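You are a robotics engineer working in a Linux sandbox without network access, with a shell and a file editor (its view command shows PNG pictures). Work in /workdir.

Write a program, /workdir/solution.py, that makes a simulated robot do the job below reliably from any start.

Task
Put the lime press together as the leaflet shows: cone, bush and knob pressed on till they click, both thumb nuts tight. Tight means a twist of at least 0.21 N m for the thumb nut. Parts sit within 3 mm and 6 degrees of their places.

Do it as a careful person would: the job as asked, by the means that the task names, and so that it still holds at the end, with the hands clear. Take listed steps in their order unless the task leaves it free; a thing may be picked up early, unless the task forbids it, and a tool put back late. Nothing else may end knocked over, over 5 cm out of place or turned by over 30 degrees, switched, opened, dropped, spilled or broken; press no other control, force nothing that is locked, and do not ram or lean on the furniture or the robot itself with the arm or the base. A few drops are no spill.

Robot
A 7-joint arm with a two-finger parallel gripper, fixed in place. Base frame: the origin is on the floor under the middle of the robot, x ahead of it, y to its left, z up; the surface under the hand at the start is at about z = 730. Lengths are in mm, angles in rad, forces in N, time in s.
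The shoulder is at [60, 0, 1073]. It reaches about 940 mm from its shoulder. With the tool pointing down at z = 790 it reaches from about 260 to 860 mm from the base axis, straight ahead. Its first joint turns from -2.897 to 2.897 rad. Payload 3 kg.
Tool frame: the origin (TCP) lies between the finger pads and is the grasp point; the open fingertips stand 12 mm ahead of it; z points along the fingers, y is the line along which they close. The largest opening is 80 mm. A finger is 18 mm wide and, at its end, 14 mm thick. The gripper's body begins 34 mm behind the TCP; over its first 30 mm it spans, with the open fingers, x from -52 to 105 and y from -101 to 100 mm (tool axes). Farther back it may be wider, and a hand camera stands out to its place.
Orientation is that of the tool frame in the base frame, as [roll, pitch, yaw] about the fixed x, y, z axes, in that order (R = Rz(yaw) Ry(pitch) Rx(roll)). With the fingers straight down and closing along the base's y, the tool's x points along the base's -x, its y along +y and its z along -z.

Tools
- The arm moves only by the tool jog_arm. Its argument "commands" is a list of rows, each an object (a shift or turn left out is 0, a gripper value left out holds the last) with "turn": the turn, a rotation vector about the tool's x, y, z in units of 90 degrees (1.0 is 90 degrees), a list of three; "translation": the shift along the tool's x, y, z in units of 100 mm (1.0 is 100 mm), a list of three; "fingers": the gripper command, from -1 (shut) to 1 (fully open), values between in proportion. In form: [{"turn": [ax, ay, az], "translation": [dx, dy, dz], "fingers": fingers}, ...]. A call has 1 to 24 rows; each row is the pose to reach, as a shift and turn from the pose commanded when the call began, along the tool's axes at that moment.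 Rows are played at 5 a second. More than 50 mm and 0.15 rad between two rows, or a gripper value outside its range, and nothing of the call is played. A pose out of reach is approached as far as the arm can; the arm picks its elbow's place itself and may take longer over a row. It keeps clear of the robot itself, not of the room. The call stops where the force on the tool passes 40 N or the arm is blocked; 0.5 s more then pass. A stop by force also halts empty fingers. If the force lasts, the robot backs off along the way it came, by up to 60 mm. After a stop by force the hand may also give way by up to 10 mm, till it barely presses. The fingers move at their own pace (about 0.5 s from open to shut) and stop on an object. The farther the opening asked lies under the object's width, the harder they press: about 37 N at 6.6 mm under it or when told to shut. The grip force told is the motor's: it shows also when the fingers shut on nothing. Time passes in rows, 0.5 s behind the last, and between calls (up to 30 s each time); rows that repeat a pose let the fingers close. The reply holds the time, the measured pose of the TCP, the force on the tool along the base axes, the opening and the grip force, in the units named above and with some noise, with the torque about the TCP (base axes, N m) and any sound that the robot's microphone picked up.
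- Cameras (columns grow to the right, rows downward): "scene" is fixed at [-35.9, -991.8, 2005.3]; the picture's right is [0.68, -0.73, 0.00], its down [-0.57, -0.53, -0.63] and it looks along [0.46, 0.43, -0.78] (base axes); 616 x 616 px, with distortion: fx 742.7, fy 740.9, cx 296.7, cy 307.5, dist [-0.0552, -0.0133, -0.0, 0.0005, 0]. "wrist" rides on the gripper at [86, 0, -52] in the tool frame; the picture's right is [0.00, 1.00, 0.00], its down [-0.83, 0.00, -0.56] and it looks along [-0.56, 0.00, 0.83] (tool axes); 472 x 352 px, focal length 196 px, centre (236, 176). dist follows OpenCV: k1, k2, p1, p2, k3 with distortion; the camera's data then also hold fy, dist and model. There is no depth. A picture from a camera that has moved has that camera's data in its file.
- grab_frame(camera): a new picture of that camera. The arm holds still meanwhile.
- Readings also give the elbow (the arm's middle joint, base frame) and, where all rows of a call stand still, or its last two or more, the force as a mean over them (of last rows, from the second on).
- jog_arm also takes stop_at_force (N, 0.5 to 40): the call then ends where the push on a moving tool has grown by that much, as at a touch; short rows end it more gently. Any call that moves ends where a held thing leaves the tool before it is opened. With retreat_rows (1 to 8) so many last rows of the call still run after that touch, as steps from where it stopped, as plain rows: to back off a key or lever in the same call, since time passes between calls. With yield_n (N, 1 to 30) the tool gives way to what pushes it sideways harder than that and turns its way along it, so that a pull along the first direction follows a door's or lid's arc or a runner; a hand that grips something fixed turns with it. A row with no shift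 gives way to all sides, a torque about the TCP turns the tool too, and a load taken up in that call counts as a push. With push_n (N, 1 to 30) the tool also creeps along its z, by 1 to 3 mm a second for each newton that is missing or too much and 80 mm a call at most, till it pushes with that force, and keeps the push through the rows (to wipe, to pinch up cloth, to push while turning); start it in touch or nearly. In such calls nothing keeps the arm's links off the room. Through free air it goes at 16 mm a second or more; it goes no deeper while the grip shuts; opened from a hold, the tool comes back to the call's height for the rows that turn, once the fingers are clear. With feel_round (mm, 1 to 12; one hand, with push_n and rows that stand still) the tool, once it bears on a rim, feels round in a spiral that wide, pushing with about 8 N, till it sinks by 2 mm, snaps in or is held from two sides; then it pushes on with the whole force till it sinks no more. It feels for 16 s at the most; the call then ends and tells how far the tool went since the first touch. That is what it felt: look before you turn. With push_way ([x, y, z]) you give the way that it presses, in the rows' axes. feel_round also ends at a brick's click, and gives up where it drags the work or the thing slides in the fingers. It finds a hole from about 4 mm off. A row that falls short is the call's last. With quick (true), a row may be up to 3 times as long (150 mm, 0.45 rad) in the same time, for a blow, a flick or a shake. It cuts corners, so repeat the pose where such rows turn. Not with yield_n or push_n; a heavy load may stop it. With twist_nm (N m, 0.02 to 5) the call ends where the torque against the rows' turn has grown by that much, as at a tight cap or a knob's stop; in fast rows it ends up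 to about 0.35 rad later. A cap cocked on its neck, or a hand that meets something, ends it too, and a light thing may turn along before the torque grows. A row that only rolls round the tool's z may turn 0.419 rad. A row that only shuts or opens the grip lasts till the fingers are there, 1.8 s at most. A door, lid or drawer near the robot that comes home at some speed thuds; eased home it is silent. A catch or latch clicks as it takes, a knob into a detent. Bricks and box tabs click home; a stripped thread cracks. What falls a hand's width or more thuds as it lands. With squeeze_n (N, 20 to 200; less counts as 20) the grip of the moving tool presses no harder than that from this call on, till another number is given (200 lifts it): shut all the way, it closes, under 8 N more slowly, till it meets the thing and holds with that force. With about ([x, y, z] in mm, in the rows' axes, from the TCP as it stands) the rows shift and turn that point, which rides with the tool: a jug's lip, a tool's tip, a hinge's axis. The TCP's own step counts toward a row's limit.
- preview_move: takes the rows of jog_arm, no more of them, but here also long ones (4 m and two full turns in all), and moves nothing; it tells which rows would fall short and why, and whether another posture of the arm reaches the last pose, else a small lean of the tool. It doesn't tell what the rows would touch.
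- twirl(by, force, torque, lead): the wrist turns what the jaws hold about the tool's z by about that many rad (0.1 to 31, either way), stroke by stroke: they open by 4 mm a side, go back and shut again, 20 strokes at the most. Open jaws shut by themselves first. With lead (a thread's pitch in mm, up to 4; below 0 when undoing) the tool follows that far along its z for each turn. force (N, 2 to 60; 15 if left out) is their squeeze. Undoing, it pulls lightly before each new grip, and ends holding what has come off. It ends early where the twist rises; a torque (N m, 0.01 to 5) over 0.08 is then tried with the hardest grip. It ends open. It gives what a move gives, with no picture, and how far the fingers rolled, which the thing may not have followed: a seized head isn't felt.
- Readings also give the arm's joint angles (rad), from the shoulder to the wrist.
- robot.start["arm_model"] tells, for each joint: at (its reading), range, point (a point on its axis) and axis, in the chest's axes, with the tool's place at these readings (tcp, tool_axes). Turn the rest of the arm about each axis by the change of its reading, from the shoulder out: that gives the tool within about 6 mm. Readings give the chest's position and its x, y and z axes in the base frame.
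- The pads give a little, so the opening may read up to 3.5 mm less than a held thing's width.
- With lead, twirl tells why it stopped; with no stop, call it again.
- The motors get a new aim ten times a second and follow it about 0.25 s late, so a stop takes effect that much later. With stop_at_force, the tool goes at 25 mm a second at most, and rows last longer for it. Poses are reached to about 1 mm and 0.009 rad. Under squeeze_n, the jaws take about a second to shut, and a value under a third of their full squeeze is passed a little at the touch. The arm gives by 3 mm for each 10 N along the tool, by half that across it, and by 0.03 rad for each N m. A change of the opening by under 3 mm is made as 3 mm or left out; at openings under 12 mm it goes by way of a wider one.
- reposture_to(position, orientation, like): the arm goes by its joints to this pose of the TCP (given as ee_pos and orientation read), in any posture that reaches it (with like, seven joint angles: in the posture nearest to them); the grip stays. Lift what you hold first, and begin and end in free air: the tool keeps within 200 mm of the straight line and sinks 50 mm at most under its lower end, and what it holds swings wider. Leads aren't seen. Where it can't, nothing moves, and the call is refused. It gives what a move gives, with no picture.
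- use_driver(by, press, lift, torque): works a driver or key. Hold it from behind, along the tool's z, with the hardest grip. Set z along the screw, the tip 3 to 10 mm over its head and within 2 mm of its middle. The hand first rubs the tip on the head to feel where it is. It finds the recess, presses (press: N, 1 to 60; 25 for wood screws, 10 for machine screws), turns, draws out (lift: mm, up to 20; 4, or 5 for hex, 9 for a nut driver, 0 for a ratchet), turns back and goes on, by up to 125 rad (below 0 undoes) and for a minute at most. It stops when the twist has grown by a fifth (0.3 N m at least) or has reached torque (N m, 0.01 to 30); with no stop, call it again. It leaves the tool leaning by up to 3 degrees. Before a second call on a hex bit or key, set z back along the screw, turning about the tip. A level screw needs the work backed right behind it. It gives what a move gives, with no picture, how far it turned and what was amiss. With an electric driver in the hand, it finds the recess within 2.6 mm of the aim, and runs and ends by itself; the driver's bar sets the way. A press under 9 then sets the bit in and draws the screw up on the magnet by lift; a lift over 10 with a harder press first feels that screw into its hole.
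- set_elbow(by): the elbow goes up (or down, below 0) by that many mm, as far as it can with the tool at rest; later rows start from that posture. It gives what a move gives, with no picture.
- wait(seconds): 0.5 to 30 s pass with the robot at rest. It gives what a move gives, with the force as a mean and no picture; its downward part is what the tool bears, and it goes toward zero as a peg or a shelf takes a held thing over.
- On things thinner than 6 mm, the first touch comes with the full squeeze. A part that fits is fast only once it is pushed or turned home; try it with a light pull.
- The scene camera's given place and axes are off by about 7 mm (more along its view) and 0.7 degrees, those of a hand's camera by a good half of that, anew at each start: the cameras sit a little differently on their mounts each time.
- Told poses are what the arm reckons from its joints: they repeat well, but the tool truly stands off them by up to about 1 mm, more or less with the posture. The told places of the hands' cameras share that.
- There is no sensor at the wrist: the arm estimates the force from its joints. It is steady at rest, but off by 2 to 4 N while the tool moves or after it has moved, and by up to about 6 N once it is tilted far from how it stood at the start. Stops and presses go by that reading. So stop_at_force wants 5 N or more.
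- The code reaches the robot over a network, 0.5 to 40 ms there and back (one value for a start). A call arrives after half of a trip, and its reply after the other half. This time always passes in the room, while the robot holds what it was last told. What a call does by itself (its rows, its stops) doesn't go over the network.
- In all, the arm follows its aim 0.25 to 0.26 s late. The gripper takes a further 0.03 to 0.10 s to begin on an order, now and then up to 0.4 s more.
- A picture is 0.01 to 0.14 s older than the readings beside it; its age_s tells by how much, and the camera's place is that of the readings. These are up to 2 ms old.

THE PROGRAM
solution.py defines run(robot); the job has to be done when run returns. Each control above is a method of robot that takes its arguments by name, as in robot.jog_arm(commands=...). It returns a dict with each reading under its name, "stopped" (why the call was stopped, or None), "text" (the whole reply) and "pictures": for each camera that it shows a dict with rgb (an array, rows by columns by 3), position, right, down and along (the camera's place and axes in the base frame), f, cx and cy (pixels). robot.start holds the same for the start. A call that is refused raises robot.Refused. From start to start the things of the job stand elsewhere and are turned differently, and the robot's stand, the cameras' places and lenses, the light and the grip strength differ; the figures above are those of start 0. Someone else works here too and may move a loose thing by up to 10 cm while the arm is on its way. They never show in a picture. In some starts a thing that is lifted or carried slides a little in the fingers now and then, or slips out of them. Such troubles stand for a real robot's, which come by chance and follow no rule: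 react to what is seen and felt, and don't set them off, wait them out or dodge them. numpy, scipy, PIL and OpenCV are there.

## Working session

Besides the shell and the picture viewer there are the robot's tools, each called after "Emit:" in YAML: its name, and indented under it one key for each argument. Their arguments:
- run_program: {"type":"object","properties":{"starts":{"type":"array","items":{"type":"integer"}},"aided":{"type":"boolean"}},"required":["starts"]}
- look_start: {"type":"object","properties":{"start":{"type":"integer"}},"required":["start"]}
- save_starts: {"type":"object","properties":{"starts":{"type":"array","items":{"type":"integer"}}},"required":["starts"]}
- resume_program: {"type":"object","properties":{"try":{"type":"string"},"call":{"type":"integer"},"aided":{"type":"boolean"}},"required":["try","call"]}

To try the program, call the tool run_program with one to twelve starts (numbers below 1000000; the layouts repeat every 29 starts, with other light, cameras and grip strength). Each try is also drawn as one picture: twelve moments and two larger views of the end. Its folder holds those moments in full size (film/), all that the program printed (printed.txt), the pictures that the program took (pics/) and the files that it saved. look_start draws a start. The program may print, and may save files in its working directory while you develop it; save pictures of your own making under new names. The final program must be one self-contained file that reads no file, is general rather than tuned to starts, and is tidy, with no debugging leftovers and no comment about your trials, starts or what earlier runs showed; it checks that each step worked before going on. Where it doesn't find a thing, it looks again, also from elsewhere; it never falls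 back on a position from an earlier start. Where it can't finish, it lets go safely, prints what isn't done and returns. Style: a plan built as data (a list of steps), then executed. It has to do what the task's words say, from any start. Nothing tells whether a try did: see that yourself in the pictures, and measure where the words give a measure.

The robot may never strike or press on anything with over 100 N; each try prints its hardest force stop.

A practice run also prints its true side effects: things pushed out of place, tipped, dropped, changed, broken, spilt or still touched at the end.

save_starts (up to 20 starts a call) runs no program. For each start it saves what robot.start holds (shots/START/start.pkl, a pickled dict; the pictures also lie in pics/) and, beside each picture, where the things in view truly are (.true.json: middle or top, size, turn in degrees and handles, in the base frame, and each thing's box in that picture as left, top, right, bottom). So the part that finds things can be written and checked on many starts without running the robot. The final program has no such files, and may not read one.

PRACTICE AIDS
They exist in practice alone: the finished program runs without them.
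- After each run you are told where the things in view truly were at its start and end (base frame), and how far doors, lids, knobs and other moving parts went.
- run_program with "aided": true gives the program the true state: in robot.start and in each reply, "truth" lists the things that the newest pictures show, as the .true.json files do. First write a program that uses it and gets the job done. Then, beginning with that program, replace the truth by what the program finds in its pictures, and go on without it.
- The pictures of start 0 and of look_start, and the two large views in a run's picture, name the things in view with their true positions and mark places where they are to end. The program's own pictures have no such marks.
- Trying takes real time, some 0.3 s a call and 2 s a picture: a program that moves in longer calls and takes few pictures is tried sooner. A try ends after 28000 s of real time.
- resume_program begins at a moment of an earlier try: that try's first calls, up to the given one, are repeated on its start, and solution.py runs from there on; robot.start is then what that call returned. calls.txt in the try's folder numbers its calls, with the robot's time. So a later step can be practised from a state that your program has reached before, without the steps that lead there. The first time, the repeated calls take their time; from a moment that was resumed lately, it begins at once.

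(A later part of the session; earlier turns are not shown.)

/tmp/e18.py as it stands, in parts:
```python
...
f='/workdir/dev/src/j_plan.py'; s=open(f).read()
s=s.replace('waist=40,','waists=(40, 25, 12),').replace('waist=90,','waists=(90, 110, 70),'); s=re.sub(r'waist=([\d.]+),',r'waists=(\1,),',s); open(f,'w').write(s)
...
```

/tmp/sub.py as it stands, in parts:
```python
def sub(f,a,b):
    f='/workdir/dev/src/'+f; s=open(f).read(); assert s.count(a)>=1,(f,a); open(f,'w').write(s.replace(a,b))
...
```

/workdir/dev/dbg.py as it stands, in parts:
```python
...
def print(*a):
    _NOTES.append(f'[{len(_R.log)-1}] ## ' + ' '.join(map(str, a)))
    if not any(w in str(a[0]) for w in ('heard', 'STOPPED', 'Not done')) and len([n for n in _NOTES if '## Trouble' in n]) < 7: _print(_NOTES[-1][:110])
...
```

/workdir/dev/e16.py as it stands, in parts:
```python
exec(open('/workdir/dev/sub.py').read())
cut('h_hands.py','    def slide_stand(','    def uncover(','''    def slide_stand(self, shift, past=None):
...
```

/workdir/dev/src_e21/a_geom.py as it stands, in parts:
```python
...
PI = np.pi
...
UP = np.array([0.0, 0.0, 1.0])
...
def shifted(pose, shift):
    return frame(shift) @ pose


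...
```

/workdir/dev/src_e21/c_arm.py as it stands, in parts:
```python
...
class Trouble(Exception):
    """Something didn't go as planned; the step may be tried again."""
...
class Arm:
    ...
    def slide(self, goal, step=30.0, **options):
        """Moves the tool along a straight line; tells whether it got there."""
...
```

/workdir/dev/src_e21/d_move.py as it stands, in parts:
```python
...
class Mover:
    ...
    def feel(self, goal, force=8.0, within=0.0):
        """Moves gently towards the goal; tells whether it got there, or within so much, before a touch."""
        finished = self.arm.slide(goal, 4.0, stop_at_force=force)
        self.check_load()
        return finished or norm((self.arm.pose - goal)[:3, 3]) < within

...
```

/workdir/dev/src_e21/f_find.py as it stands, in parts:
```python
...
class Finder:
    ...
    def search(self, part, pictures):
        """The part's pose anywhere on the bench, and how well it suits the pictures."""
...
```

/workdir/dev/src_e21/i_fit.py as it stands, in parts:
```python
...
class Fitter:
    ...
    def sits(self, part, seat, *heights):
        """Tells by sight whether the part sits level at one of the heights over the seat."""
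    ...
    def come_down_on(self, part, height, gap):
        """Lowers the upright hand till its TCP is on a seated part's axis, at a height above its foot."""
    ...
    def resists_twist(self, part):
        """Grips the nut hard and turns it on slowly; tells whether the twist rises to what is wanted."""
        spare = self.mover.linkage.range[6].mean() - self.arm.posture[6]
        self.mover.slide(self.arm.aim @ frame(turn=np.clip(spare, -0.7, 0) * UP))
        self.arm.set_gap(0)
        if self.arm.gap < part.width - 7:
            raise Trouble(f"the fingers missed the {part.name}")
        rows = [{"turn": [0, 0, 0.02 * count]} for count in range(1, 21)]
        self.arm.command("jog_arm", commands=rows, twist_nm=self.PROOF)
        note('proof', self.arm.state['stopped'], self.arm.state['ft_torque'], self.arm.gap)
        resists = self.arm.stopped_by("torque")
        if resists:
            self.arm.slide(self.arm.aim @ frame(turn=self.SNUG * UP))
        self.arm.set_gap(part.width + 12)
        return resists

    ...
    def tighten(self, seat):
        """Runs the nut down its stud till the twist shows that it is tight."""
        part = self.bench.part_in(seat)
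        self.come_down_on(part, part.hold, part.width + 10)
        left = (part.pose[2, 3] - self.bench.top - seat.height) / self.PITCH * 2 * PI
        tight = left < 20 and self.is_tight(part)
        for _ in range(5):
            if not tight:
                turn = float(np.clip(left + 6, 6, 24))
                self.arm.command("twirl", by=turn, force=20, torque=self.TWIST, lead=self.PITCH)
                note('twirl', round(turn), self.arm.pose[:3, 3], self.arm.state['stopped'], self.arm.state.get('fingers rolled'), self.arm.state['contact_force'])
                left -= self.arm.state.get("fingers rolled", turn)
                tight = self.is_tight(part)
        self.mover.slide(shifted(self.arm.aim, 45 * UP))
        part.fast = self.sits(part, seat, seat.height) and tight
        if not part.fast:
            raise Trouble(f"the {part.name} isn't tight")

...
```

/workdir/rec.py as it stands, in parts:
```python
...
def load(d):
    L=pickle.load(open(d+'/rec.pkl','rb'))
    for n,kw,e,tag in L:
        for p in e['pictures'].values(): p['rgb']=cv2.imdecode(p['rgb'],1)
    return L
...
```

Emit:
run_program:
  starts: [2051,2017,2021,2084,2082,2048,2075,2053,2062,2099,2061,2125]

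```text
start 2051: the program ran to its end; ended at 951 s after 420 calls; force stops 0; side effects: none; picture: runs/084_start2051/film.png
truly, at the start (base frame, mm): steel juice cup middle [654.0, 349.0, 772.0], turned -90.0 degrees; pip sieve middle [568.0, 345.0, 754.0], turned 67.0 degrees; plunger middle [659.0, 183.0, 804.0], turned -7.0 degrees; cross bar middle [703.0, -349.0, 748.0], turned -173.0 degrees; ribbed cone middle [518.0, 40.0, 760.0], turned -136.0 degrees; guide bush middle [633.0, -184.0, 752.0], turned 163.0 degrees; thumb nut middle [522.0, -266.0, 750.0], turned -37.0 degrees; thumb nut middle [786.0, -256.0, 750.0], turned 102.0 degrees; push knob middle [590.0, -86.0, 757.0], turned 113.0 degrees; press stand middle [682.0, 50.0, 829.0], turned -90.0 degrees; white board middle [662.0, 50.0, 742.0], turned -90.0 degrees
truly, at the end (base frame, mm): steel juice cup middle [692.0, 50.0, 786.0], turned -83.0 degrees; pip sieve middle [692.0, 50.0, 820.0], turned 14.0 degrees; plunger middle [692.0, 51.0, 884.0], turned -29.0 degrees; cross bar middle [692.0, 50.0, 898.0], turned -98.0 degrees; guide bush middle [692.0, 50.0, 905.0], turned -174.0 degrees; thumb nut middle [701.0, 117.0, 912.0], turned -17.0 degrees; thumb nut middle [682.0, -18.0, 912.0], turned 76.0 degrees; push knob middle [692.0, 51.0, 952.0], turned 120.0 degrees
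[340] ## Trouble: the fingers missed the thumb nut
[420] ## The lime press is put together.

start 2017: the program ran to its end; ended at 991 s after 453 calls; force stops 0; side effects: none; picture: runs/084_start2017/film.png
truly, at the start (base frame, mm): steel juice cup middle [514.0, 660.0, 772.0], turned 32.0 degrees; pip sieve middle [256.0, 588.0, 754.0], turned 106.0 degrees; plunger middle [329.0, 790.0, 804.0], turned 150.0 degrees; cross bar middle [743.0, 415.0, 748.0], turned -44.0 degrees; ribbed cone middle [385.0, 454.0, 760.0], turned -52.0 degrees; guide bush middle [698.0, 122.0, 752.0], turned -88.0 degrees; thumb nut middle [628.0, 156.0, 750.0], turned -29.0 degrees; thumb nut middle [698.0, 347.0, 750.0], turned 140.0 degrees; push knob middle [716.0, 185.0, 757.0], turned -137.0 degrees
truly, at the end (base frame, mm): steel juice cup middle [552.0, 482.0, 786.0], turned -28.0 degrees; pip sieve middle [553.0, 481.0, 820.0], turned 14.0 degrees; plunger middle [553.0, 481.0, 884.0], turned 135.0 degrees; cross bar middle [553.0, 482.0, 898.0], turned -45.0 degrees; guide bush middle [553.0, 482.0, 905.0], turned 17.0 degrees; thumb nut middle [505.0, 530.0, 912.0], turned -33.0 degrees; thumb nut middle [601.0, 433.0, 912.0], turned 104.0 degrees; push knob middle [553.0, 481.0, 952.0], turned -107.0 degrees
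[67] ## Trouble: the sieve isn't where it was
[453] ## The lime press is put together.

start 2021: the program ran to its end; ended at 1111 s after 527 calls; force stops 0; side effects: none; picture: runs/084_start2021/film.png
truly, at the start (base frame, mm): steel juice cup middle [404.0, 795.0, 772.0], turned 173.0 degrees; pip sieve middle [535.0, 385.0, 754.0], turned -110.0 degrees; plunger middle [462.0, 693.0, 804.0], turned -30.0 degrees; cross bar middle [843.0, 362.0, 748.0], turned -45.0 degrees; guide bush middle [797.0, 250.0, 752.0], turned 13.0 degrees; thumb nut middle [819.0, 184.0, 750.0], turned -20.0 degrees; thumb nut middle [771.0, 310.0, 750.0], turned 143.0 degrees; push knob middle [680.0, 226.0, 757.0], turned -125.0 degrees; press stand middle [624.0, 482.0, 829.0], turned -45.0 degrees; white board middle [610.0, 468.0, 742.0], turned -45.0 degrees
truly, at the end (base frame, mm): steel juice cup middle [625.0, 483.0, 786.0], turned 112.0 degrees; pip sieve middle [625.0, 483.0, 820.0], turned -56.0 degrees; plunger middle [624.0, 483.0, 884.0], turned -45.0 degrees; cross bar middle [624.0, 483.0, 898.0], turned -45.0 degrees; guide bush middle [624.0, 483.0, 905.0], turned -62.0 degrees; thumb nut middle [672.0, 434.0, 912.0], turned -38.0 degrees; thumb nut middle [576.0, 530.0, 912.0], turned 161.0 degrees; push knob middle [624.0, 483.0, 952.0], turned -109.0 degrees
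[96] ## Trouble: the sieve slipped out of the fingers
[129] ## Trouble: the sieve slipped out of the fingers
[221] ## Trouble: the thumb nut slipped out of the fingers
[527] ## The lime press is put together.

start 2084: the program ran to its end; ended at 1032 s after 499 calls; force stops 0; side effects: none; picture: runs/084_start2084/film.png
truly, at the start (base frame, mm): steel juice cup middle [765.0, 327.0, 772.0], turned 156.0 degrees; pip sieve middle [562.0, 88.0, 754.0], turned -29.0 degrees; plunger middle [786.0, 151.0, 804.0], turned 71.0 degrees; cross bar middle [768.0, -376.0, 748.0], turned -156.0 degrees; ribbed cone middle [661.0, 332.0, 760.0], turned 79.0 degrees; guide bush middle [513.0, -176.0, 744.0], turned 87.0 degrees; thumb nut middle [520.0, -91.0, 742.0], turned -95.0 degrees; thumb nut middle [849.0, -195.0, 750.0], turned 67.0 degrees; push knob middle [574.0, -384.0, 757.0], turned -15.0 degrees
truly, at the end (base frame, mm): steel juice cup middle [733.0, -49.0, 786.0], turned 126.0 degrees; pip sieve middle [733.0, -50.0, 820.0], turned -29.0 degrees; plunger middle [732.0, -50.0, 884.0], turned 57.0 degrees; cross bar middle [732.0, -50.0, 898.0], turned -90.0 degrees; guide bush middle [732.0, -50.0, 905.0], turned -46.0 degrees; thumb nut middle [732.0, -118.0, 912.0], turned -86.0 degrees; thumb nut middle [732.0, 18.0, 912.0], turned 93.0 degrees; push knob middle [732.0, -50.0, 952.0], turned 15.0 degrees
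[288] ## Trouble: there is no free way for the arm
[290] ## Trouble: there is no free way for the arm
[499] ## The lime press is put together.

start 2082: the program ran to its end; ended at 981 s after 463 calls; force stops 0; side effects: none; picture: runs/084_start2082/film.png
truly, at the start (base frame, mm): steel juice cup middle [363.0, 826.0, 772.0], turned -128.0 degrees; pip sieve middle [272.0, 639.0, 754.0], turned -79.0 degrees; cross bar middle [684.0, 351.0, 748.0], turned -177.0 degrees; ribbed cone middle [399.0, 454.0, 760.0], turned -42.0 degrees; guide bush middle [642.0, 188.0, 752.0], turned 10.0 degrees; thumb nut middle [433.0, 359.0, 750.0], turned -68.0 degrees; thumb nut middle [754.0, 263.0, 750.0], turned -52.0 degrees; push knob middle [411.0, 225.0, 745.0], turned 112.0 degrees; press stand middle [553.0, 482.0, 829.0], turned -45.0 degrees; white board middle [539.0, 468.0, 742.0], turned -45.0 degrees
truly, at the end (base frame, mm): steel juice cup middle [554.0, 482.0, 786.0], turned -158.0 degrees; pip sieve middle [554.0, 482.0, 820.0], turned -79.0 degrees; plunger middle [554.0, 483.0, 884.0], turned -54.0 degrees; cross bar middle [554.0, 483.0, 898.0], turned 135.0 degrees; guide bush middle [554.0, 483.0, 905.0], turned -65.0 degrees; thumb nut middle [601.0, 434.0, 912.0], turned -112.0 degrees; thumb nut middle [505.0, 530.0, 912.0], turned -8.0 degrees; push knob middle [554.0, 483.0, 952.0], turned -161.0 degrees
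[463] ## The lime press is put together.

start 2048: the program ran to its end; ended at 849 s after 385 calls; force stops 0; side effects: none; picture: runs/084_start2048/film.png
truly, at the start (base frame, mm): steel juice cup middle [363.0, 668.0, 772.0], turned -128.0 degrees; pip sieve middle [325.0, 480.0, 754.0], turned 108.0 degrees; plunger middle [288.0, 767.0, 804.0], turned -72.0 degrees; cross bar middle [782.0, 386.0, 748.0], turned -46.0 degrees; ribbed cone middle [259.0, 629.0, 760.0], turned -58.0 degrees; guide bush middle [610.0, 211.0, 752.0], turned -135.0 degrees; thumb nut middle [545.0, 285.0, 750.0], turned -78.0 degrees; thumb nut middle [618.0, 365.0, 750.0], turned -51.0 degrees; push knob middle [675.0, 184.0, 757.0], turned -121.0 degrees; press stand middle [482.0, 553.0, 829.0], turned -45.0 degrees; white board middle [468.0, 539.0, 742.0], turned -45.0 degrees
truly, at the end (base frame, mm): steel juice cup middle [483.0, 553.0, 786.0], turned -112.0 degrees; pip sieve middle [483.0, 552.0, 820.0], turned 108.0 degrees; plunger middle [482.0, 553.0, 884.0], turned -88.0 degrees; cross bar middle [481.0, 553.0, 898.0], turned -45.0 degrees; guide bush middle [481.0, 553.0, 905.0], turned 179.0 degrees; thumb nut middle [434.0, 600.0, 912.0], turned -69.0 degrees; thumb nut middle [530.0, 504.0, 912.0], turned -36.0 degrees; push knob middle [482.0, 553.0, 952.0], turned -91.0 degrees
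[385] ## The lime press is put together.

start 2075: the program ran to its end; ended at 1004 s after 476 calls; force stops 0; side effects: none; picture: runs/084_start2075/film.png
truly, at the start (base frame, mm): steel juice cup middle [514.0, 660.0, 772.0], turned 32.0 degrees; pip sieve middle [256.0, 588.0, 754.0], turned 106.0 degrees; plunger middle [329.0, 790.0, 804.0], turned 150.0 degrees; cross bar middle [743.0, 415.0, 748.0], turned -44.0 degrees; ribbed cone middle [385.0, 454.0, 760.0], turned -52.0 degrees; guide bush middle [698.0, 122.0, 752.0], turned -88.0 degrees; thumb nut middle [628.0, 156.0, 750.0], turned -29.0 degrees; thumb nut middle [698.0, 347.0, 750.0], turned 140.0 degrees; push knob middle [716.0, 185.0, 757.0], turned -137.0 degrees; press stand middle [553.0, 482.0, 829.0], turned -45.0 degrees; white board middle [539.0, 468.0, 742.0], turned -45.0 degrees
truly, at the end (base frame, mm): steel juice cup middle [553.0, 483.0, 786.0], turned -28.0 degrees; pip sieve middle [553.0, 482.0, 820.0], turned 58.0 degrees; plunger middle [554.0, 482.0, 884.0], turned 135.0 degrees; cross bar middle [553.0, 481.0, 898.0], turned -46.0 degrees; guide bush middle [553.0, 481.0, 905.0], turned 16.0 degrees; thumb nut middle [505.0, 530.0, 912.0], turned -25.0 degrees; thumb nut middle [601.0, 434.0, 912.0], turned 121.0 degrees; push knob middle [554.0, 482.0, 952.0], turned -107.0 degrees
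[82] ## Trouble: the sieve has turned in the fingers
[141] ## Trouble: the cone isn't where it was
[476] ## The lime press is put together.

start 2053: the program ran to its end; ended at 1078 s after 515 calls; force stops 0; side effects: none; picture: runs/084_start2053/film.png
truly, at the start (base frame, mm): steel juice cup middle [363.0, 826.0, 772.0], turned -128.0 degrees; pip sieve middle [272.0, 639.0, 754.0], turned -79.0 degrees; plunger middle [336.0, 712.0, 804.0], turned -24.0 degrees; cross bar middle [684.0, 351.0, 748.0], turned -177.0 degrees; ribbed cone middle [399.0, 454.0, 760.0], turned -42.0 degrees; guide bush middle [642.0, 188.0, 752.0], turned 10.0 degrees; thumb nut middle [433.0, 359.0, 750.0], turned -68.0 degrees; thumb nut middle [754.0, 263.0, 750.0], turned -52.0 degrees; push knob middle [411.0, 225.0, 745.0], turned 112.0 degrees
truly, at the end (base frame, mm): steel juice cup middle [552.0, 483.0, 786.0], turned -159.0 degrees; pip sieve middle [551.0, 483.0, 820.0], turned -80.0 degrees; plunger middle [552.0, 484.0, 884.0], turned -55.0 degrees; cross bar middle [552.0, 483.0, 898.0], turned 134.0 degrees; guide bush middle [552.0, 483.0, 905.0], turned -67.0 degrees; thumb nut middle [599.0, 433.0, 912.0], turned -110.0 degrees; thumb nut middle [505.0, 532.0, 912.0], turned -125.0 degrees; push knob middle [552.0, 484.0, 952.0], turned 175.0 degrees
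[92] ## Trouble: the sieve isn't where it was
[435] ## Trouble: the knob is stuck
[515] ## The lime press is put together.

start 2062: the program ran to its end; ended at 1092 s after 568 calls; force stops 0; side effects: none; picture: runs/084_start2062/film.png
truly, at the start (base frame, mm): steel juice cup middle [375.0, 781.0, 772.0], turned -40.0 degrees; pip sieve middle [426.0, 362.0, 754.0], turned -159.0 degrees; plunger middle [342.0, 651.0, 804.0], turned 136.0 degrees; cross bar middle [757.0, 377.0, 748.0], turned 78.0 degrees; ribbed cone middle [312.0, 460.0, 760.0], turned 93.0 degrees; guide bush middle [625.0, 218.0, 752.0], turned -151.0 degrees; thumb nut middle [363.0, 427.0, 750.0], turned 119.0 degrees; thumb nut middle [890.0, 243.0, 750.0], turned -22.0 degrees; push knob middle [750.0, 106.0, 757.0], turned 46.0 degrees
truly, at the end (base frame, mm): steel juice cup middle [589.0, 447.0, 786.0], turned -116.0 degrees; pip sieve middle [589.0, 446.0, 820.0], turned 155.0 degrees; plunger middle [588.0, 446.0, 884.0], turned 106.0 degrees; cross bar middle [588.0, 446.0, 898.0], turned 135.0 degrees; guide bush middle [588.0, 446.0, 905.0], turned -142.0 degrees; thumb nut middle [636.0, 397.0, 912.0], turned 72.0 degrees; thumb nut middle [541.0, 494.0, 912.0], turned -145.0 degrees; push knob middle [588.0, 446.0, 952.0], turned 79.0 degrees
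[196] ## Trouble: the cross bar slipped out of the fingers
[250] ## Trouble: the bush slipped out of the fingers
[392] ## Trouble: the thumb nut slipped out of the fingers
[568] ## The lime press is put together.

start 2099: the program ran to its end; ended at 893 s after 406 calls; force stops 0; side effects: none; picture: runs/084_start2099/film.png
truly, at the start (base frame, mm): steel juice cup middle [790.0, 152.0, 772.0], turned -18.0 degrees; pip sieve middle [562.0, 312.0, 754.0], turned -61.0 degrees; plunger middle [761.0, 304.0, 804.0], turned 95.0 degrees; cross bar middle [685.0, -341.0, 748.0], turned 64.0 degrees; ribbed cone middle [511.0, 59.0, 760.0], turned -178.0 degrees; guide bush middle [540.0, -298.0, 752.0], turned -115.0 degrees; thumb nut middle [576.0, 16.0, 750.0], turned -3.0 degrees; thumb nut middle [816.0, -329.0, 750.0], turned 75.0 degrees; push knob middle [528.0, -365.0, 757.0], turned -75.0 degrees
truly, at the end (base frame, mm): steel juice cup middle [681.0, -50.0, 786.0], turned -79.0 degrees; pip sieve middle [681.0, -50.0, 820.0], turned -151.0 degrees; plunger middle [682.0, -50.0, 884.0], turned 65.0 degrees; cross bar middle [681.0, -50.0, 898.0], turned 89.0 degrees; guide bush middle [681.0, -50.0, 905.0], turned -132.0 degrees; thumb nut middle [681.0, -119.0, 912.0], turned -79.0 degrees; thumb nut middle [682.0, 17.0, 912.0], turned 59.0 degrees; push knob middle [682.0, -50.0, 952.0], turned -45.0 degrees
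[182] ## Trouble: the bush isn't where it was
[406] ## The lime press is put together.

start 2061: the program ran to its end; ended at 1001 s after 471 calls; force stops 0; side effects: none; picture: runs/084_start2061/film.png
truly, at the start (base frame, mm): steel juice cup middle [844.0, 380.0, 772.0], turned -162.0 degrees; pip sieve middle [691.0, 423.0, 754.0], turned -32.0 degrees; plunger middle [826.0, 92.0, 804.0], turned -6.0 degrees; cross bar middle [799.0, -281.0, 748.0], turned 71.0 degrees; ribbed cone middle [650.0, 239.0, 760.0], turned -141.0 degrees; guide bush middle [594.0, -206.0, 752.0], turned -111.0 degrees; thumb nut middle [689.0, -133.0, 750.0], turned -101.0 degrees; thumb nut middle [860.0, -72.0, 750.0], turned 79.0 degrees; push knob middle [644.0, -339.0, 757.0], turned 158.0 degrees; press stand middle [732.0, 50.0, 829.0], turned -90.0 degrees; white board middle [712.0, 50.0, 742.0], turned -90.0 degrees
truly, at the end (base frame, mm): steel juice cup middle [732.0, 49.0, 786.0], turned 168.0 degrees; pip sieve middle [731.0, 49.0, 820.0], turned -32.0 degrees; plunger middle [732.0, 49.0, 884.0], turned -5.0 degrees; cross bar middle [731.0, 49.0, 898.0], turned 90.0 degrees; guide bush middle [731.0, 49.0, 905.0], turned -50.0 degrees; thumb nut middle [732.0, -19.0, 912.0], turned -119.0 degrees; thumb nut middle [731.0, 117.0, 912.0], turned 117.0 degrees; push knob middle [732.0, 49.0, 952.0], turned -171.0 degrees
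[339] ## Trouble: the fingertips missed the thumb nut
[471] ## The lime press is put together.

start 2125: the program ran to its end; ended at 993 s after 456 calls; force stops 0; side effects: none; picture: runs/084_start2125/film.png
truly, at the start (base frame, mm): steel juice cup middle [657.0, 520.0, 772.0], turned 40.0 degrees; pip sieve middle [366.0, 556.0, 754.0], turned -176.0 degrees; cross bar middle [848.0, 244.0, 748.0], turned 126.0 degrees; ribbed cone middle [253.0, 567.0, 760.0], turned 123.0 degrees; guide bush middle [502.0, 398.0, 752.0], turned 99.0 degrees; thumb nut middle [742.0, 225.0, 750.0], turned -116.0 degrees; thumb nut middle [694.0, 383.0, 750.0], turned -23.0 degrees; push knob middle [526.0, 306.0, 757.0], turned 7.0 degrees; press stand middle [588.0, 447.0, 829.0], turned -45.0 degrees; white board middle [574.0, 433.0, 742.0], turned -45.0 degrees
truly, at the end (base frame, mm): steel juice cup middle [589.0, 447.0, 786.0], turned 9.0 degrees; pip sieve middle [590.0, 447.0, 820.0], turned -176.0 degrees; plunger middle [590.0, 447.0, 884.0], turned 2.0 degrees; cross bar middle [589.0, 447.0, 898.0], turned 135.0 degrees; guide bush middle [589.0, 447.0, 905.0], turned 25.0 degrees; thumb nut middle [540.0, 495.0, 912.0], turned -113.0 degrees; thumb nut middle [636.0, 399.0, 912.0], turned -58.0 degrees; push knob middle [590.0, 447.0, 952.0], turned 22.0 degrees
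[42] ## Trouble: the cup isn't where it was
[456] ## The lime press is put together.
```

```bash
cd /workdir; nt(){ cut -c1-190 runs/$1/notes.txt | awk -F'[][]' -v a=$2 -v b=$3 '$2>=a && $2<=b'; echo; }; nt 084_start2051 300 385; nt 084_start2053 420 470; nt 084_start2061 325 365; nt 084_start2075 70 90
```

```text
[302] gap 28.8
[307] line up 90 drop 0 cost 2.15
[308] mate 0.67 [0.1  0.57]
[310] insert [0.11 0.59] short by 0.4 [0.9, -2.4, 0.1]
[316] sits thumb nut [0.66 0.68] 0.3 [680.3 118.  920.5] t1
[318] hover 0.58 [-0.11 -0.64  0.  ] cost 0.2 lean 0
[323] twirl 24 [680.9 118.7 920.2] None 21.118 [-0.1, -1.4, -2.2]
[326] proof None [0.03, -0.22, 0.03] 28.5
[328] twirl 20 [680.4 120.1 915.3] the twist at the wrist rose to the torque asked for 12.689 [1.0, -0.1, -1.1]
[331] proof None [0.03, -0.07, -0.25] 31.7
[333] twirl 7 [679.9 123.3 914.5] the twist at the wrist rose to the torque asked for 0.017 [2.2, -2.2, -1.3]
[336] proof None [0.32, -0.06, -0.48] 32.0
[338] twirl 7 [680.5 135.2 914.5] the twist at the wrist rose to the torque asked for 0.628 [-0.6, -1.8, 1.0]
[340] ## Trouble: the fingers missed the thumb nut
[350] stock 0.15 0.57 [10.24  0.08]
[354] sits thumb nut [0.55 0.58] 0.2 [699.8 117.5 913.5] t0
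[356] hover 0.64 [-0.21  0.78  0.  ] cost 0.24 lean 0
[362] proof None [-0.11, -0.04, -0.19] 29.1
[364] twirl 6 [700.2 118.6 918.3] None 6.004 [1.5, -1.2, -0.7]
[367] proof stopped in row 2: the torque grew by the amount asked; the commanded pose is now the measured one [0.04, 0.08, -0.35] 29.1
[372] proof stopped in row 2: the torque grew by the amount asked; the commanded pose is now the measured one [-0.23, 0.05, -0.17] 29.1
[377] proof stopped in row 3: the torque grew by the amount asked; the commanded pose is now the measured one [0.22, -0.07, -0.2] 28.5
[384] sits thumb nut [0.55 0.56] 0.4 [699.5 118.3 912.8] t2

[420] inspect knob 0.64 [298.3 525.5 761.2] t89
[430] hover 0.71 [ 0.32  0.1  -1.09] cost 3.01 lean 61
[433] gap 36.8
[435] ## Trouble: the knob is stuck
[449] stock 0.75 0.75 [0.29 0.2 ]
[453] inspect knob 0.61 [306.1 525.  761.3] t87
[459] hover 0.74 [ 1.03 -0.87 -1.12] cost 2.72 lean 31
[462] gap 36.5
[465] stage [293.68 524.99 765.45] cost 0.17 tilt 0

[325] track [0.74 0.74] [-0.81 -1.13] -0.24 rough [-0.72 -1.26] [730.85  48.14]
[325] sits thumb nut [0.67 0.67] 0.3 [730.9 -19.8 912. ] t1
[331] inspect thumb nut 0.47 [860.3 -72.5 748.7] t0
[336] hover 0.28 [-1.56 -3.57  0.  ] cost 3.46 lean 40
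[339] ## Trouble: the fingertips missed the thumb nut
[350] stock 0.7 0.7 [-0.   0.3]
[350] find thumb nut 0.85 [ 837.3 -121.2  750.3] t0
[355] inspect thumb nut 0.72 [ 837.8 -120.7  750. ] t0

[74] line up 45 drop 0 cost 0.17
[75] mate 0.8 [0.03 0.28]
[77] mate 0.42 [-0.02 -1.2 ]
[79] insert [-0.66 -1.31] short by 4.6 [0.1, 0.9, 9.1]
[80] pushed 4.1 [1.9, 2.1, 6.8]
[82] grip [0.27 0.33 0.52 0.52] [-1.49 -0.14 21.89  0.23] [-0.54  0.03 22.97  7.55]
[82] ## Trouble: the sieve has turned in the fingers
[84] grip [0.52 0.3  0.54 0.19] [-0.54  0.03 22.97  7.55] [-0.32  0.08 22.7   8.26]
[84] stage [257.15 605.11 764.03] cost 0.61 tilt 0
```

```bash
cd /workdir; cat > /tmp/t85.py <<'EOF'
exec(open('/workdir/dev/lib.py').read())
out=[]
for d in sorted(glob.glob('runs/07[56]_*')+glob.glob('runs/084_*')):
    L=load(d); top=next(iter(pickle.load(open(d+'/states.pkl','rb')).values()))['site'][2,3]; s=''; z=None; last=-99
    for i,(n,kw,e,tag) in enumerate(L):
        if n=='twirl':
            if i-last>12: s+=' |'
            s+=' %.1f>%.1f(%d/%d)'%(z-top-162,e['ee_pos'][2]-top-162,e.get('fingers rolled',0),kw['by']); last=i
        if 'ee_pos' in e: z=e['ee_pos'][2]
    print(d[14:],round(top,1),s)
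L=load('runs/084_start2051')
for i in range(319,334): print(i,L[i][0],L[i][2]['ee_pos'],L[i][2]['finger_gap'],L[i][2]['contact_force'])
print(L[328][2]['text'][:700])
EOF
python3 /tmp/t85.py
```

```text
1073 741.7  | 21.6>17.7(18/24) 17.7>14.4(15/22) 14.5>14.3(3/6) | 21.5>18.7(19/24) 18.8>15.5(15/22) 15.4>14.9(2/6)
1074 742.4  | 21.7>18.8(16/24) 18.6>15.4(15/24) 15.2>14.4(4/8) | 21.3>15.8(21/24) 16.1>13.2(15/20)
1075 741.8  | 21.1>18.9(17/24) 19.1>17.1(15/23) 16.8>17.1(6/8) | 21.9>16.7(21/24) 17.2>15.4(16/20)
1076 742.2  | 21.6>18.1(20/24) 18.0>14.3(15/20) 14.8>14.4(6/6) | 21.7>19.3(18/24) 19.1>16.5(15/23) 16.6>17.2(7/7)
1078 742.0  | 21.6>17.1(21/24) 17.5>13.5(15/20) | 21.8>18.9(18/24) 18.7>15.2(15/22) 15.3>15.8(6/6)
1080 742.4  | 21.4>18.6(17/24) 18.8>15.5(15/23) 15.6>14.7(3/7) | 21.3>17.8(20/24) 17.5>14.8(15/20) 14.6>14.5(1/6)
1081 742.4  | 21.3>15.6(20/24) 15.8>12.1(15/20) 12.1>12.5(6/6) | 21.2>16.5(21/24) 16.7>14.0(15/20) 14.0>14.4(0/6)
1091 741.9  | 21.5>17.7(21/24) 17.6>15.6(15/20) | 21.4>19.0(18/24) 18.5>16.0(15/22) 15.9>15.9(6/6)
1093 741.7  | 21.6>17.3(19/24) 17.3>12.8(15/21) 13.6>12.8(2/6) | 21.0>17.4(18/24) 18.1>15.0(15/22) 15.5>15.0(4/6)
1096 742.1 
1098 742.1  | 21.3>16.8(20/24) 16.6>13.1(15/20) | 21.5>16.2(19/24) 16.1>13.2(15/21) 13.1>13.1(4/6)
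1101 742.3  | 21.4>17.7(17/24) 17.2>14.5(15/23) 13.8>13.5(4/8) | 21.2>17.7(18/24) 17.7>14.2(15/23) 14.7>14.6(2/7)
1077 742.6  | 21.4>18.4(17/24) 18.7>15.6(15/23) 15.5>14.3(4/8) | 21.4>17.3(21/24) 17.2>14.1(15/20)
1079 741.9  | 21.6>18.9(18/24) 18.6>15.7(15/22) 15.8>16.2(6/6) | 21.8>18.1(17/24) 17.8>16.1(15/23) 16.0>16.0(8/8)
1082 742.2  | 21.8>19.5(18/24) 19.5>17.2(15/22) 17.2>16.6(4/6) | 21.6>17.9(17/24) 17.5>14.9(15/23) 14.2>13.6(7/7)
1083 741.5  | 22.1>19.1(17/24) 19.0>16.5(16/23) 16.3>16.3(3/7) | 22.0>19.7(17/24) 18.9>16.2(15/23) 16.2>16.1(7/8)
1084 741.8  | 21.2>18.9(20/24) 17.9>15.2(15/20) 15.3>15.9(3/6) | 21.1>19.3(17/24) 19.2>16.7(15/23) 16.6>16.0(3/8)
1085 742.1  | 22.0>17.5(20/24) 17.1>14.3(15/21) 14.4>14.5(4/6) | 21.6>18.9(17/24) 18.4>15.9(16/24) 15.1>15.3(7/7)
1086 742.1  | 22.2>17.9(18/24) 17.4>14.8(15/22) 14.4>14.8(3/6) | 21.7>17.6(17/24) 18.3>15.4(16/23) 15.6>15.3(3/6)
1087 742.3  | 21.9>15.8(20/24) 15.9>12.6(15/20) 12.9>13.0(6/6) | 21.2>16.5(18/24) 16.3>12.5(15/22) 12.5>13.9(6/7)
1088 741.5  | 21.7>18.4(20/24) 18.1>15.3(15/20) 14.7>15.0(6/6) | 21.7>18.4(19/24) 18.0>15.0(15/21) 14.8>14.6(3/6)
1089 741.3  | 21.4>19.9(16/24) 19.7>17.4(16/24) 17.2>16.5(8/8) | 21.2>19.2(18/24) 19.0>16.5(15/22) 16.8>18.0(5/7)
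1090 742.7  | 21.9>18.8(20/24) 19.2>17.0(15/20) 17.2>17.2(6/6) | 21.6>18.6(18/24) 18.2>14.3(15/22) 14.5>14.3(4/6)
1096 742.3  | 21.7>18.0(20/24) 17.6>15.8(15/20) 15.3>16.8(6/6) | 22.0>19.0(18/24) 18.4>15.9(15/22) 15.8>15.3(3/7)
2017 741.9  | 21.7>18.7(16/24) 18.7>15.7(16/24) 15.4>14.8(7/8) | 21.2>17.2(18/24) 17.5>14.8(15/22) 14.9>14.2(4/6)
2021 742.2  | 22.1>19.4(19/24) 19.4>17.4(15/21) 17.0>16.9(3/6) | 21.5>18.2(21/24) 17.9>14.7(15/20)
2048 742.5  | 21.1>17.3(21/24) 17.0>14.8(18/20) | 21.3>17.5(18/24) 17.4>14.7(15/22) 14.4>14.0(6/6)
2051 742.5  | 21.9>16.0(20/24) 15.9>12.7(15/21) 12.2>12.4(0/6) | 21.2>15.7(21/24) 15.3>10.8(12/20) 10.1>10.0(0/7) 9.7>10.0(0/7) | 14.5>13.8(6/6)
2053 742.3  | 20.7>16.0(20/24) 15.6>12.1(15/20) 12.0>12.5(4/6) | 21.4>15.6(21/24) 15.3>12.1(15/20) 11.5>13.2(6/6)
2061 741.8  | 21.3>17.2(20/24) 17.1>15.0(15/20) 14.9>14.5(6/6) | 20.8>16.9(21/24) 17.2>13.8(16/20)
2062 741.6  | 21.9>18.3(20/24) 18.5>15.5(15/20) 15.8>16.1(6/6) | 21.5>18.7(21/24) 18.7>15.5(15/20)
2075 741.1  | 20.7>16.3(16/24) 17.6>13.1(16/24) 13.0>13.3(5/8) | 21.1>17.3(18/24) 17.1>13.7(15/22) 14.3>14.1(7/7)
2082 742.1  | 21.2>18.8(16/24) 18.4>14.9(16/24) 14.8>14.1(4/8) | 21.3>17.6(21/24) 17.7>15.7(15/20) 15.2>14.7(0/6)
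2084 742.2  | 21.2>17.2(20/24) 16.9>13.5(15/20) 13.9>13.8(0/6) | 21.4>18.7(17/24) 18.3>16.0(15/23) 15.5>14.8(6/8)
2099 742.3  | 21.2>18.4(18/24) 18.4>16.6(15/22) 16.3>16.4(3/6) | 21.8>19.5(19/24) 19.1>16.2(18/22)
2125 741.7  | 21.4>16.1(20/24) 16.0>13.7(15/20) 14.0>13.9(6/6) | 21.7>17.2(18/24) 17.1>13.3(15/22) 12.9>12.8(3/6)
319 jog_arm [680.4, 116.9, 973.3] 41.9 [-0.1, 1.1, 0.3]
320 jog_arm [680.4, 117.0, 973.3] 39.0 [-0.1, 1.1, 0.4]
321 jog_arm [679.7, 117.7, 946.6] 39.0 [-1.5, -0.6, 1.9]
322 jog_arm [679.6, 117.0, 925.7] 39.0 [1.5, -1.7, -0.6]
323 twirl [680.9, 118.7, 920.2] 45.4 [-0.1, -1.4, -2.2]
324 jog_arm [680.9, 118.6, 920.0] 45.4 [-0.7, 0.3, -0.9]
325 jog_arm [680.8, 118.5, 920.0] 28.5 [-0.4, -0.2, -1.7]
326 jog_arm [680.9, 118.5, 919.8] 28.5 [2.4, -2.8, 0.2]
327 jog_arm [681.0, 118.5, 919.8] 41.6 [0.9, -1.3, 0.8]
328 twirl [680.4, 120.1, 915.3] 44.2 [1.0, -0.1, -1.1]
329 jog_arm [678.0, 123.0, 914.6] 44.5 [-7.6, 4.5, -1.3]
330 jog_arm [678.0, 123.0, 914.6] 44.5 [-7.2, 4.6, -1.3]
331 jog_arm [679.9, 122.4, 914.6] 31.7 [0.2, 4.8, -1.4]
332 jog_arm [679.9, 122.5, 914.6] 41.9 [-0.2, 0.1, -1.4]
333 twirl [679.9, 123.3, 914.5] 49.0 [2.2, -2.2, -1.3]Traceback (most recent call last):
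  File "/tmp/t85.py", line 13, in <module>
    print(L[328][2]['text'][:700])
          ~~~~~~~~~^^^^^^^^
KeyError: 'text'
```

```bash
cd /workdir; python3 - <<'EOF'
exec(open('/workdir/dev/lib.py').read())
L=load('runs/084_start2053')
for i in range(429,438): print(i,L[i][0],L[i][2].get('ee_pos'),L[i][2].get('finger_gap'),L[i][2].get('contact_force'),L[i][2].get('stopped'),L[i][2].get('joint angles'))
# false force stops in free air: all feel() stops with small reported force
import collections
for d in sorted(glob.glob('runs/07[56]_*')+glob.glob('runs/084_*')):
    L=load(d)
    for i,(n,kw,e,tag) in enumerate(L):
        if n=='jog_arm' and e.get('stopped') and kw.get('stop_at_force',0)>=10: print(d[14:],i,kw['stop_at_force'],len(kw['commands']),e['stopped'][:60],e['contact_force'])
EOF
```

```text
429 reposture_to [298.5, 528.6, 830.2] 53.8 [-0.7, -0.3, 0.7] None [1.311, 1.201, -0.093, 0.864, -0.244, 2.096, -0.34]
430 grab_frame None None None None None
431 jog_arm [298.3, 528.8, 829.3] 53.8 [-1.0, -0.7, 1.0] None [1.311, 1.204, -0.093, 0.86, -0.244, 2.098, -0.342]
432 jog_arm [298.6, 529.9, 765.3] 53.8 [-1.8, -3.5, 7.7] None [1.3, 1.391, -0.087, 0.679, -0.236, 2.089, -0.335]
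433 jog_arm [298.7, 530.7, 766.0] 36.8 [-2.4, -2.1, 3.5] None [1.3, 1.391, -0.087, 0.675, -0.239, 2.087, -0.34]
434 jog_arm [298.5, 529.8, 765.4] 36.8 [-2.8, -0.4, 4.0] stopped in row 1: the force on the tool changed by as much as was asked; the commanded pose now lies on the row's line, as far along as the tool got [1.3, 1.386, -0.086, 0.688, -0.239, 2.084, -0.337]
435 jog_arm [298.7, 529.5, 765.7] 49.9 [-1.2, -1.2, 3.5] None [1.3, 1.393, -0.087, 0.675, -0.239, 2.093, -0.34]
436 jog_arm [298.7, 529.5, 765.7] 49.9 [-1.2, -0.8, 2.1] None [1.3, 1.393, -0.087, 0.674, -0.241, 2.094, -0.34]
437 jog_arm [298.7, 529.1, 795.0] 49.9 [-1.6, -1.4, -1.4] None [1.304, 1.297, -0.086, 0.78, -0.248, 2.089, -0.339]
1087 40 10 16 stopped in row 12: the force on the tool changed by as much  [0.4, -0.8, 1.5]
1087 226 14 8 stopped in row 6: the held thing left the tool; the commande [1.2, 0.9, 0.3]
1096 414 10 17 stopped in row 17: the force on the tool changed by as much  [0.9, 1.5, -2.9]
2021 221 14 8 stopped in row 6: the held thing left the tool; the commande [-0.2, 1.1, -0.6]
2053 434 14 8 stopped in row 1: the force on the tool changed by as much a [-2.8, -0.4, 4.0]
2062 250 14 8 stopped in row 8: the held thing left the tool; the commande [-1.0, -2.1, -3.3]
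```

```bash
cd /workdir; python3 - <<'EOF'
exec(open('/workdir/dev/sub.py').read())
sub('i_fit.py','''                left -= self.arm.state.get("fingers rolled", turn)
''','''                left = max(left - self.arm.state.get("fingers rolled", turn), 0)
                height = self.bench.top + seat.height + left / (2 * PI) * self.PITCH + part.hold + 1.5
                self.mover.slide(shifted(self.arm.aim, (height - self.arm.aim[2, 3]) * UP))
''')
sub('i_fit.py','''        if self.arm.gap < part.width - 7:
            raise Trouble(f"the fingers missed the {part.name}")
        rows''','''        if not part.width - 7 < self.arm.gap < part.width + 1.3:
            raise Trouble(f"the fingers missed the {part.name}")
        rows''')
sub('i_fit.py','self.come_down_on(part, part.hold, part.width + 10)','self.come_down_on(part, part.hold + 0.5, part.width + 10)')
sub('i_fit.py','"""Runs the nut down its stud till the twist shows that it is tight."""','"""Runs the nut down its stud, the fingertips kept above the bar, till the twist shows that it is tight."""')
EOF
cat runs/07[56]_*/notes.txt runs/084_*/notes.txt | grep proof | awk '{print $NF}' | sort | uniq -c | tr '\n' ';'; ./build.sh
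```

```text
      4 28.3;     25 28.4;     35 28.5;     77 28.6;     40 28.7;      8 28.8;     19 28.9;     35 29.0;     39 29.1;     39 29.2;     13 29.3;      8 29.4;      1 31.7;      1 32.0;1945 solution.py
```

```bash
cd /workdir; cat > /tmp/t86.py <<'EOF'
import glob,re,collections,numpy as np,sys
ins=collections.defaultdict(list); sits=collections.defaultdict(list); pressed=[]; hov=[]; insp=collections.defaultdict(list); tr=[]; gr=[]
for d in sorted(sum((glob.glob(f'/workdir/runs/{p}_*') for p in sys.argv[1:]),[])):
    n=0; cur=None
    for l in open(d+'/notes.txt'):
        t=l.split('] ',1)[-1]
        if t.startswith('inspect'):
            m=re.match(r'inspect (.*?) (\d\.\d+)',t); cur=m[1]; insp[cur].append((float(m[2]),d[-4:]))
        if t.startswith('line up'): n=0
        if t.startswith('insert'): n+=1
        if t.startswith('sits'):
            m=re.match(r'sits (.*?) \[(.*?)\] (\S+)',t); a,b=map(float,m[2].split())
            if n: ins[m[1]].append((n,d[-4:])); sits[m[1]].append((a,round(a/max(b,.01),2),float(m[3]),d[-4:]))
            n=0
        if t.startswith('pressed'): pressed.append((cur,float(re.search(r', (\S+)\]',t)[1]),'True' in t))
        if t.startswith('hover'): hov.append((float(t.split()[1]),cur,d[-4:]))
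for k,v in ins.items(): print(k,'tries',sorted(collections.Counter(n for n,_ in v).items()),[d for n,d in v if n>2],'| sits min',min(sits[k])[::3],'ratio',min(s[1] for s in sits[k]),'off',max(s[2] for s in sits[k]),'| inspect',sorted(insp[k])[:3])
for k in ('cone','bush','knob'): print(k,sorted(round(p[1]) for p in pressed if p[0]==k),all(p[2] for p in pressed))
print(sorted(hov)[:20])
EOF
python3 /tmp/t86.py 075 076 084
```

```text
cup tries [(1, 37)] [] | sits min (0.5, '1082') ratio 0.86 off 1.3 | inspect [(0.51, '2062'), (0.63, '1096'), (0.65, '1096')]
sieve tries [(1, 33), (2, 1), (3, 1)] ['1083'] | sits min (0.63, '2062') ratio 0.86 off 2.1 | inspect [(0.6, '1077'), (0.63, '2062'), (0.68, '2051')]
cone tries [(1, 36)] [] | sits min (0.48, '1096') ratio 0.81 off 1.8 | inspect [(0.74, '1088'), (0.75, '1077'), (0.75, '2051')]
plunger tries [(1, 36)] [] | sits min (0.59, '1086') ratio 0.94 off 1.5 | inspect [(0.56, '1077'), (0.6, '1082'), (0.61, '1079')]
cross bar tries [(1, 32), (2, 1), (3, 2)] ['1073', '1078'] | sits min (0.55, '2051') ratio 0.88 off 1.2 | inspect [(0.55, '2051'), (0.56, '1091'), (0.56, '2051')]
bush tries [(1, 30), (2, 3), (5, 1), (8, 1)] ['1091', '2017'] | sits min (0.46, '2021') ratio 0.79 off 1.6 | inspect [(0.66, '1098'), (0.68, '2084'), (0.69, '1082')]
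thumb nut tries [(1, 63), (2, 4), (3, 1), (7, 2)] ['1098', '2084', '2125'] | sits min (0.59, '2051') ratio 0.89 off 0.9 | inspect [(0.01, '1085'), (0.03, '1075'), (0.42, '1073')]
knob tries [(1, 32), (3, 1), (5, 1)] ['2021', '2062'] | sits min (0.59, '1078') ratio 0.73 off 1.6 | inspect [(0.61, '1096'), (0.61, '2053'), (0.63, '2062')]
cone [12, 13, 13, 13, 14, 14, 15, 16, 18, 18, 19, 19, 19, 19, 19, 19, 19, 19, 19, 19, 19, 20, 20, 20, 20, 20, 20, 20, 20, 20, 20, 21, 21, 21, 21, 21] True
bush [17, 20, 20, 20, 21, 22, 22, 22, 22, 22, 22, 23, 23, 23, 23, 24, 24, 24, 24, 24, 24, 24, 24, 24, 24, 24, 25, 25, 25, 26, 26, 26, 26, 27, 28] True
knob [18, 18, 18, 19, 19, 19, 19, 19, 19, 19, 20, 20, 20, 20, 20, 20, 20, 20, 20, 20, 20, 20, 20, 20, 20, 21, 21, 21, 21, 21, 21, 21, 22, 24] True
[(0.0, 'bush', '1093'), (0.0, 'cup', '1091'), (0.0, 'cup', '2125'), (0.0, 'sieve', '2053'), (0.02, 'cone', '2075'), (0.05, 'bush', '2099'), (0.05, 'cross bar', '1090'), (0.21, 'thumb nut', '1073'), (0.27, 'thumb nut', '2125'), (0.28, 'thumb nut', '2061'), (0.35, 'thumb nut', '1075'), (0.36, 'cup', '1087'), (0.37, 'cross bar', '1098'), (0.38, 'cone', '2051'), (0.38, 'plunger', '2051'), (0.38, 'thumb nut', '1081'), (0.39, 'thumb nut', '1082'), (0.39, 'thumb nut', '2099'), (0.4, 'bush', '1078'), (0.4, 'cross bar', '2051')]
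```

```bash
cd /workdir; show(){ python3 - "$1" "$2" <<'EOF'
import sys,re
N=open(f'/workdir/runs/{sys.argv[1]}/notes.txt').read().split('\n'); best=[];cur=[]
for l in N:
    if 'line up' in l: cur=[]
    cur.append(l)
    if 'sits '+sys.argv[2] in l:
        if sum('insert' in x for x in cur)>sum('insert' in x for x in best): best=cur
        cur=[]
print('==',sys.argv[1]); print('\n'.join(re.sub(r'\s+',' ',l)[:120] for l in best if 'pushed' not in l))
EOF
}; show 084_start2017 bush; show 084_start2084 thumb;  show 084_start2062 knob
```

```text
== 084_start2017
[252] line up 90 drop 0 cost 0.58
[253] mate 0.86 [0.16 0.14]
[256] insert [-0.29 -0.7 ] short by 8.9 [1.4, -1.0, 0.5]
[259] mate 0.89 [ 0.89 -0.23]
[262] insert [ 0.68 -1.09] short by 8.9 [0.3, -1.6, 1.7]
[265] mate 0.88 [ 0.76 -0.75]
[268] insert [-0.14 -0.95] short by 8.9 [0.3, -0.8, -0.9]
[271] mate 0.87 [ 0.85 -1.24]
[273] insert [ 1.52 -2.86] short by 51.8 [0.2, -1.6, -0.2]
[275] mate 0.84 [ 0.74 -1.19]
[278] insert [-0.81 -0.65] short by 0.2 [-0.1, -1.8, 0.6]
[285] sits bush [0.62 0.64] 1.0 [553.1 481.1 905.3] t1
== 084_start2084
[329] line up 45 drop 0 cost 2.16
[330] grip [0.26 0.19 0.19 0.21 0.06] [ 2.24 0.58 20.63 0.05] [ 2.51 0.67 20.63 0.05]
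[330] mate 0.92 [-0.16 -0.16]
[332] insert [-0.15 -0.19] short by 6.5 [-3.4, -1.3, 1.8]
[335] grip [0.23 0.23 0.22 0.04 0.06] [ 2.51 0.67 20.63 0.05] [ 2.36 0.61 20.63 0.05]
[335] mate 0.94 [-0. -0.07]
[337] insert [-0.02 -0.06] short by 6.5 [-1.5, -1.4, 1.8]
[340] grip [0.23 0.22 0.2 0.2 0.06] [ 2.36 0.61 20.63 0.05] [ 2.26 0.48 20.63 0.05]
[340] mate 0.93 [ 0.05 -0.03]
[342] insert [0.75 0.68] short by 6.5 [-1.0, 0.0, 2.4]
[345] grip [0.22 0.22 0.21 0.19 0.05] [ 2.26 0.48 20.63 0.05] [ 2.12 0.35 20.63 0.05]
[345] mate 0.93 [ 0.03 -0.02]
[347] insert [-0.66 -0.75] short by 6.5 [-2.4, -0.5, 0.4]
[350] grip [0.23 0.22 0.21 0.19 0.06] [ 2.12 0.35 20.63 0.05] [ 1.98 0.2 20.63 0.05]
[350] mate 0.92 [-0.01 -0.04]
[352] insert [1.4 1.38] short by 6.5 [-3.1, -0.4, 1.4]
[355] grip [0.24 0.21 0.21 0.2 0.06] [ 1.98 0.2 20.63 0.05] [ 2.2 0.32 20.63 0.05]
[355] mate 0.9 [-0.05 -0.09]
[357] insert [-1.46 -1.52] short by 5.9 [-1.8, 0.2, 0.6]
[360] grip [0.25 0.22 0.21 0.2 0.06] [ 2.2 0.32 20.63 0.05] [ 1.96 0.12 20.63 0.05]
[360] mate 0.92 [-0.18 -0.15]
[362] insert [-0.89 0.54] short by 5.3 [-1.8, 1.4, 1.4]
[369] sits thumb nut [0.83 0.84] 0.2 [ 732.2 -118.1 920.1] t0
== 084_start2062
[528] line up 135 drop 0 cost 0.47
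[529] mate 0.48 [1.61 0.48]
[531] insert [0.79 0.94] short by 7.8 [-0.5, 0.2, -0.9]
[534] mate 0.46 [1.75 0.4 ]
[536] insert [1.72 0.86] short by 8.0 [1.0, -0.5, -0.4]
[539] mate 0.48 [1.58 0.09]
[541] insert [0.69 0.78] short by 6.3 [0.5, 0.6, -1.0]
[544] mate 0.45 [2.03 0.19]
[546] insert [2.83 0.9 ] short by 7.9 [0.3, 0.3, -3.4]
[549] mate 0.49 [1.44 0.19]
[551] insert [-0.38 0.92] short by 5.7 [0.5, -0.5, -2.0]
[558] sits knob [0.63 0.71] 0.4 [589.3 446.5 952.4] t1
```

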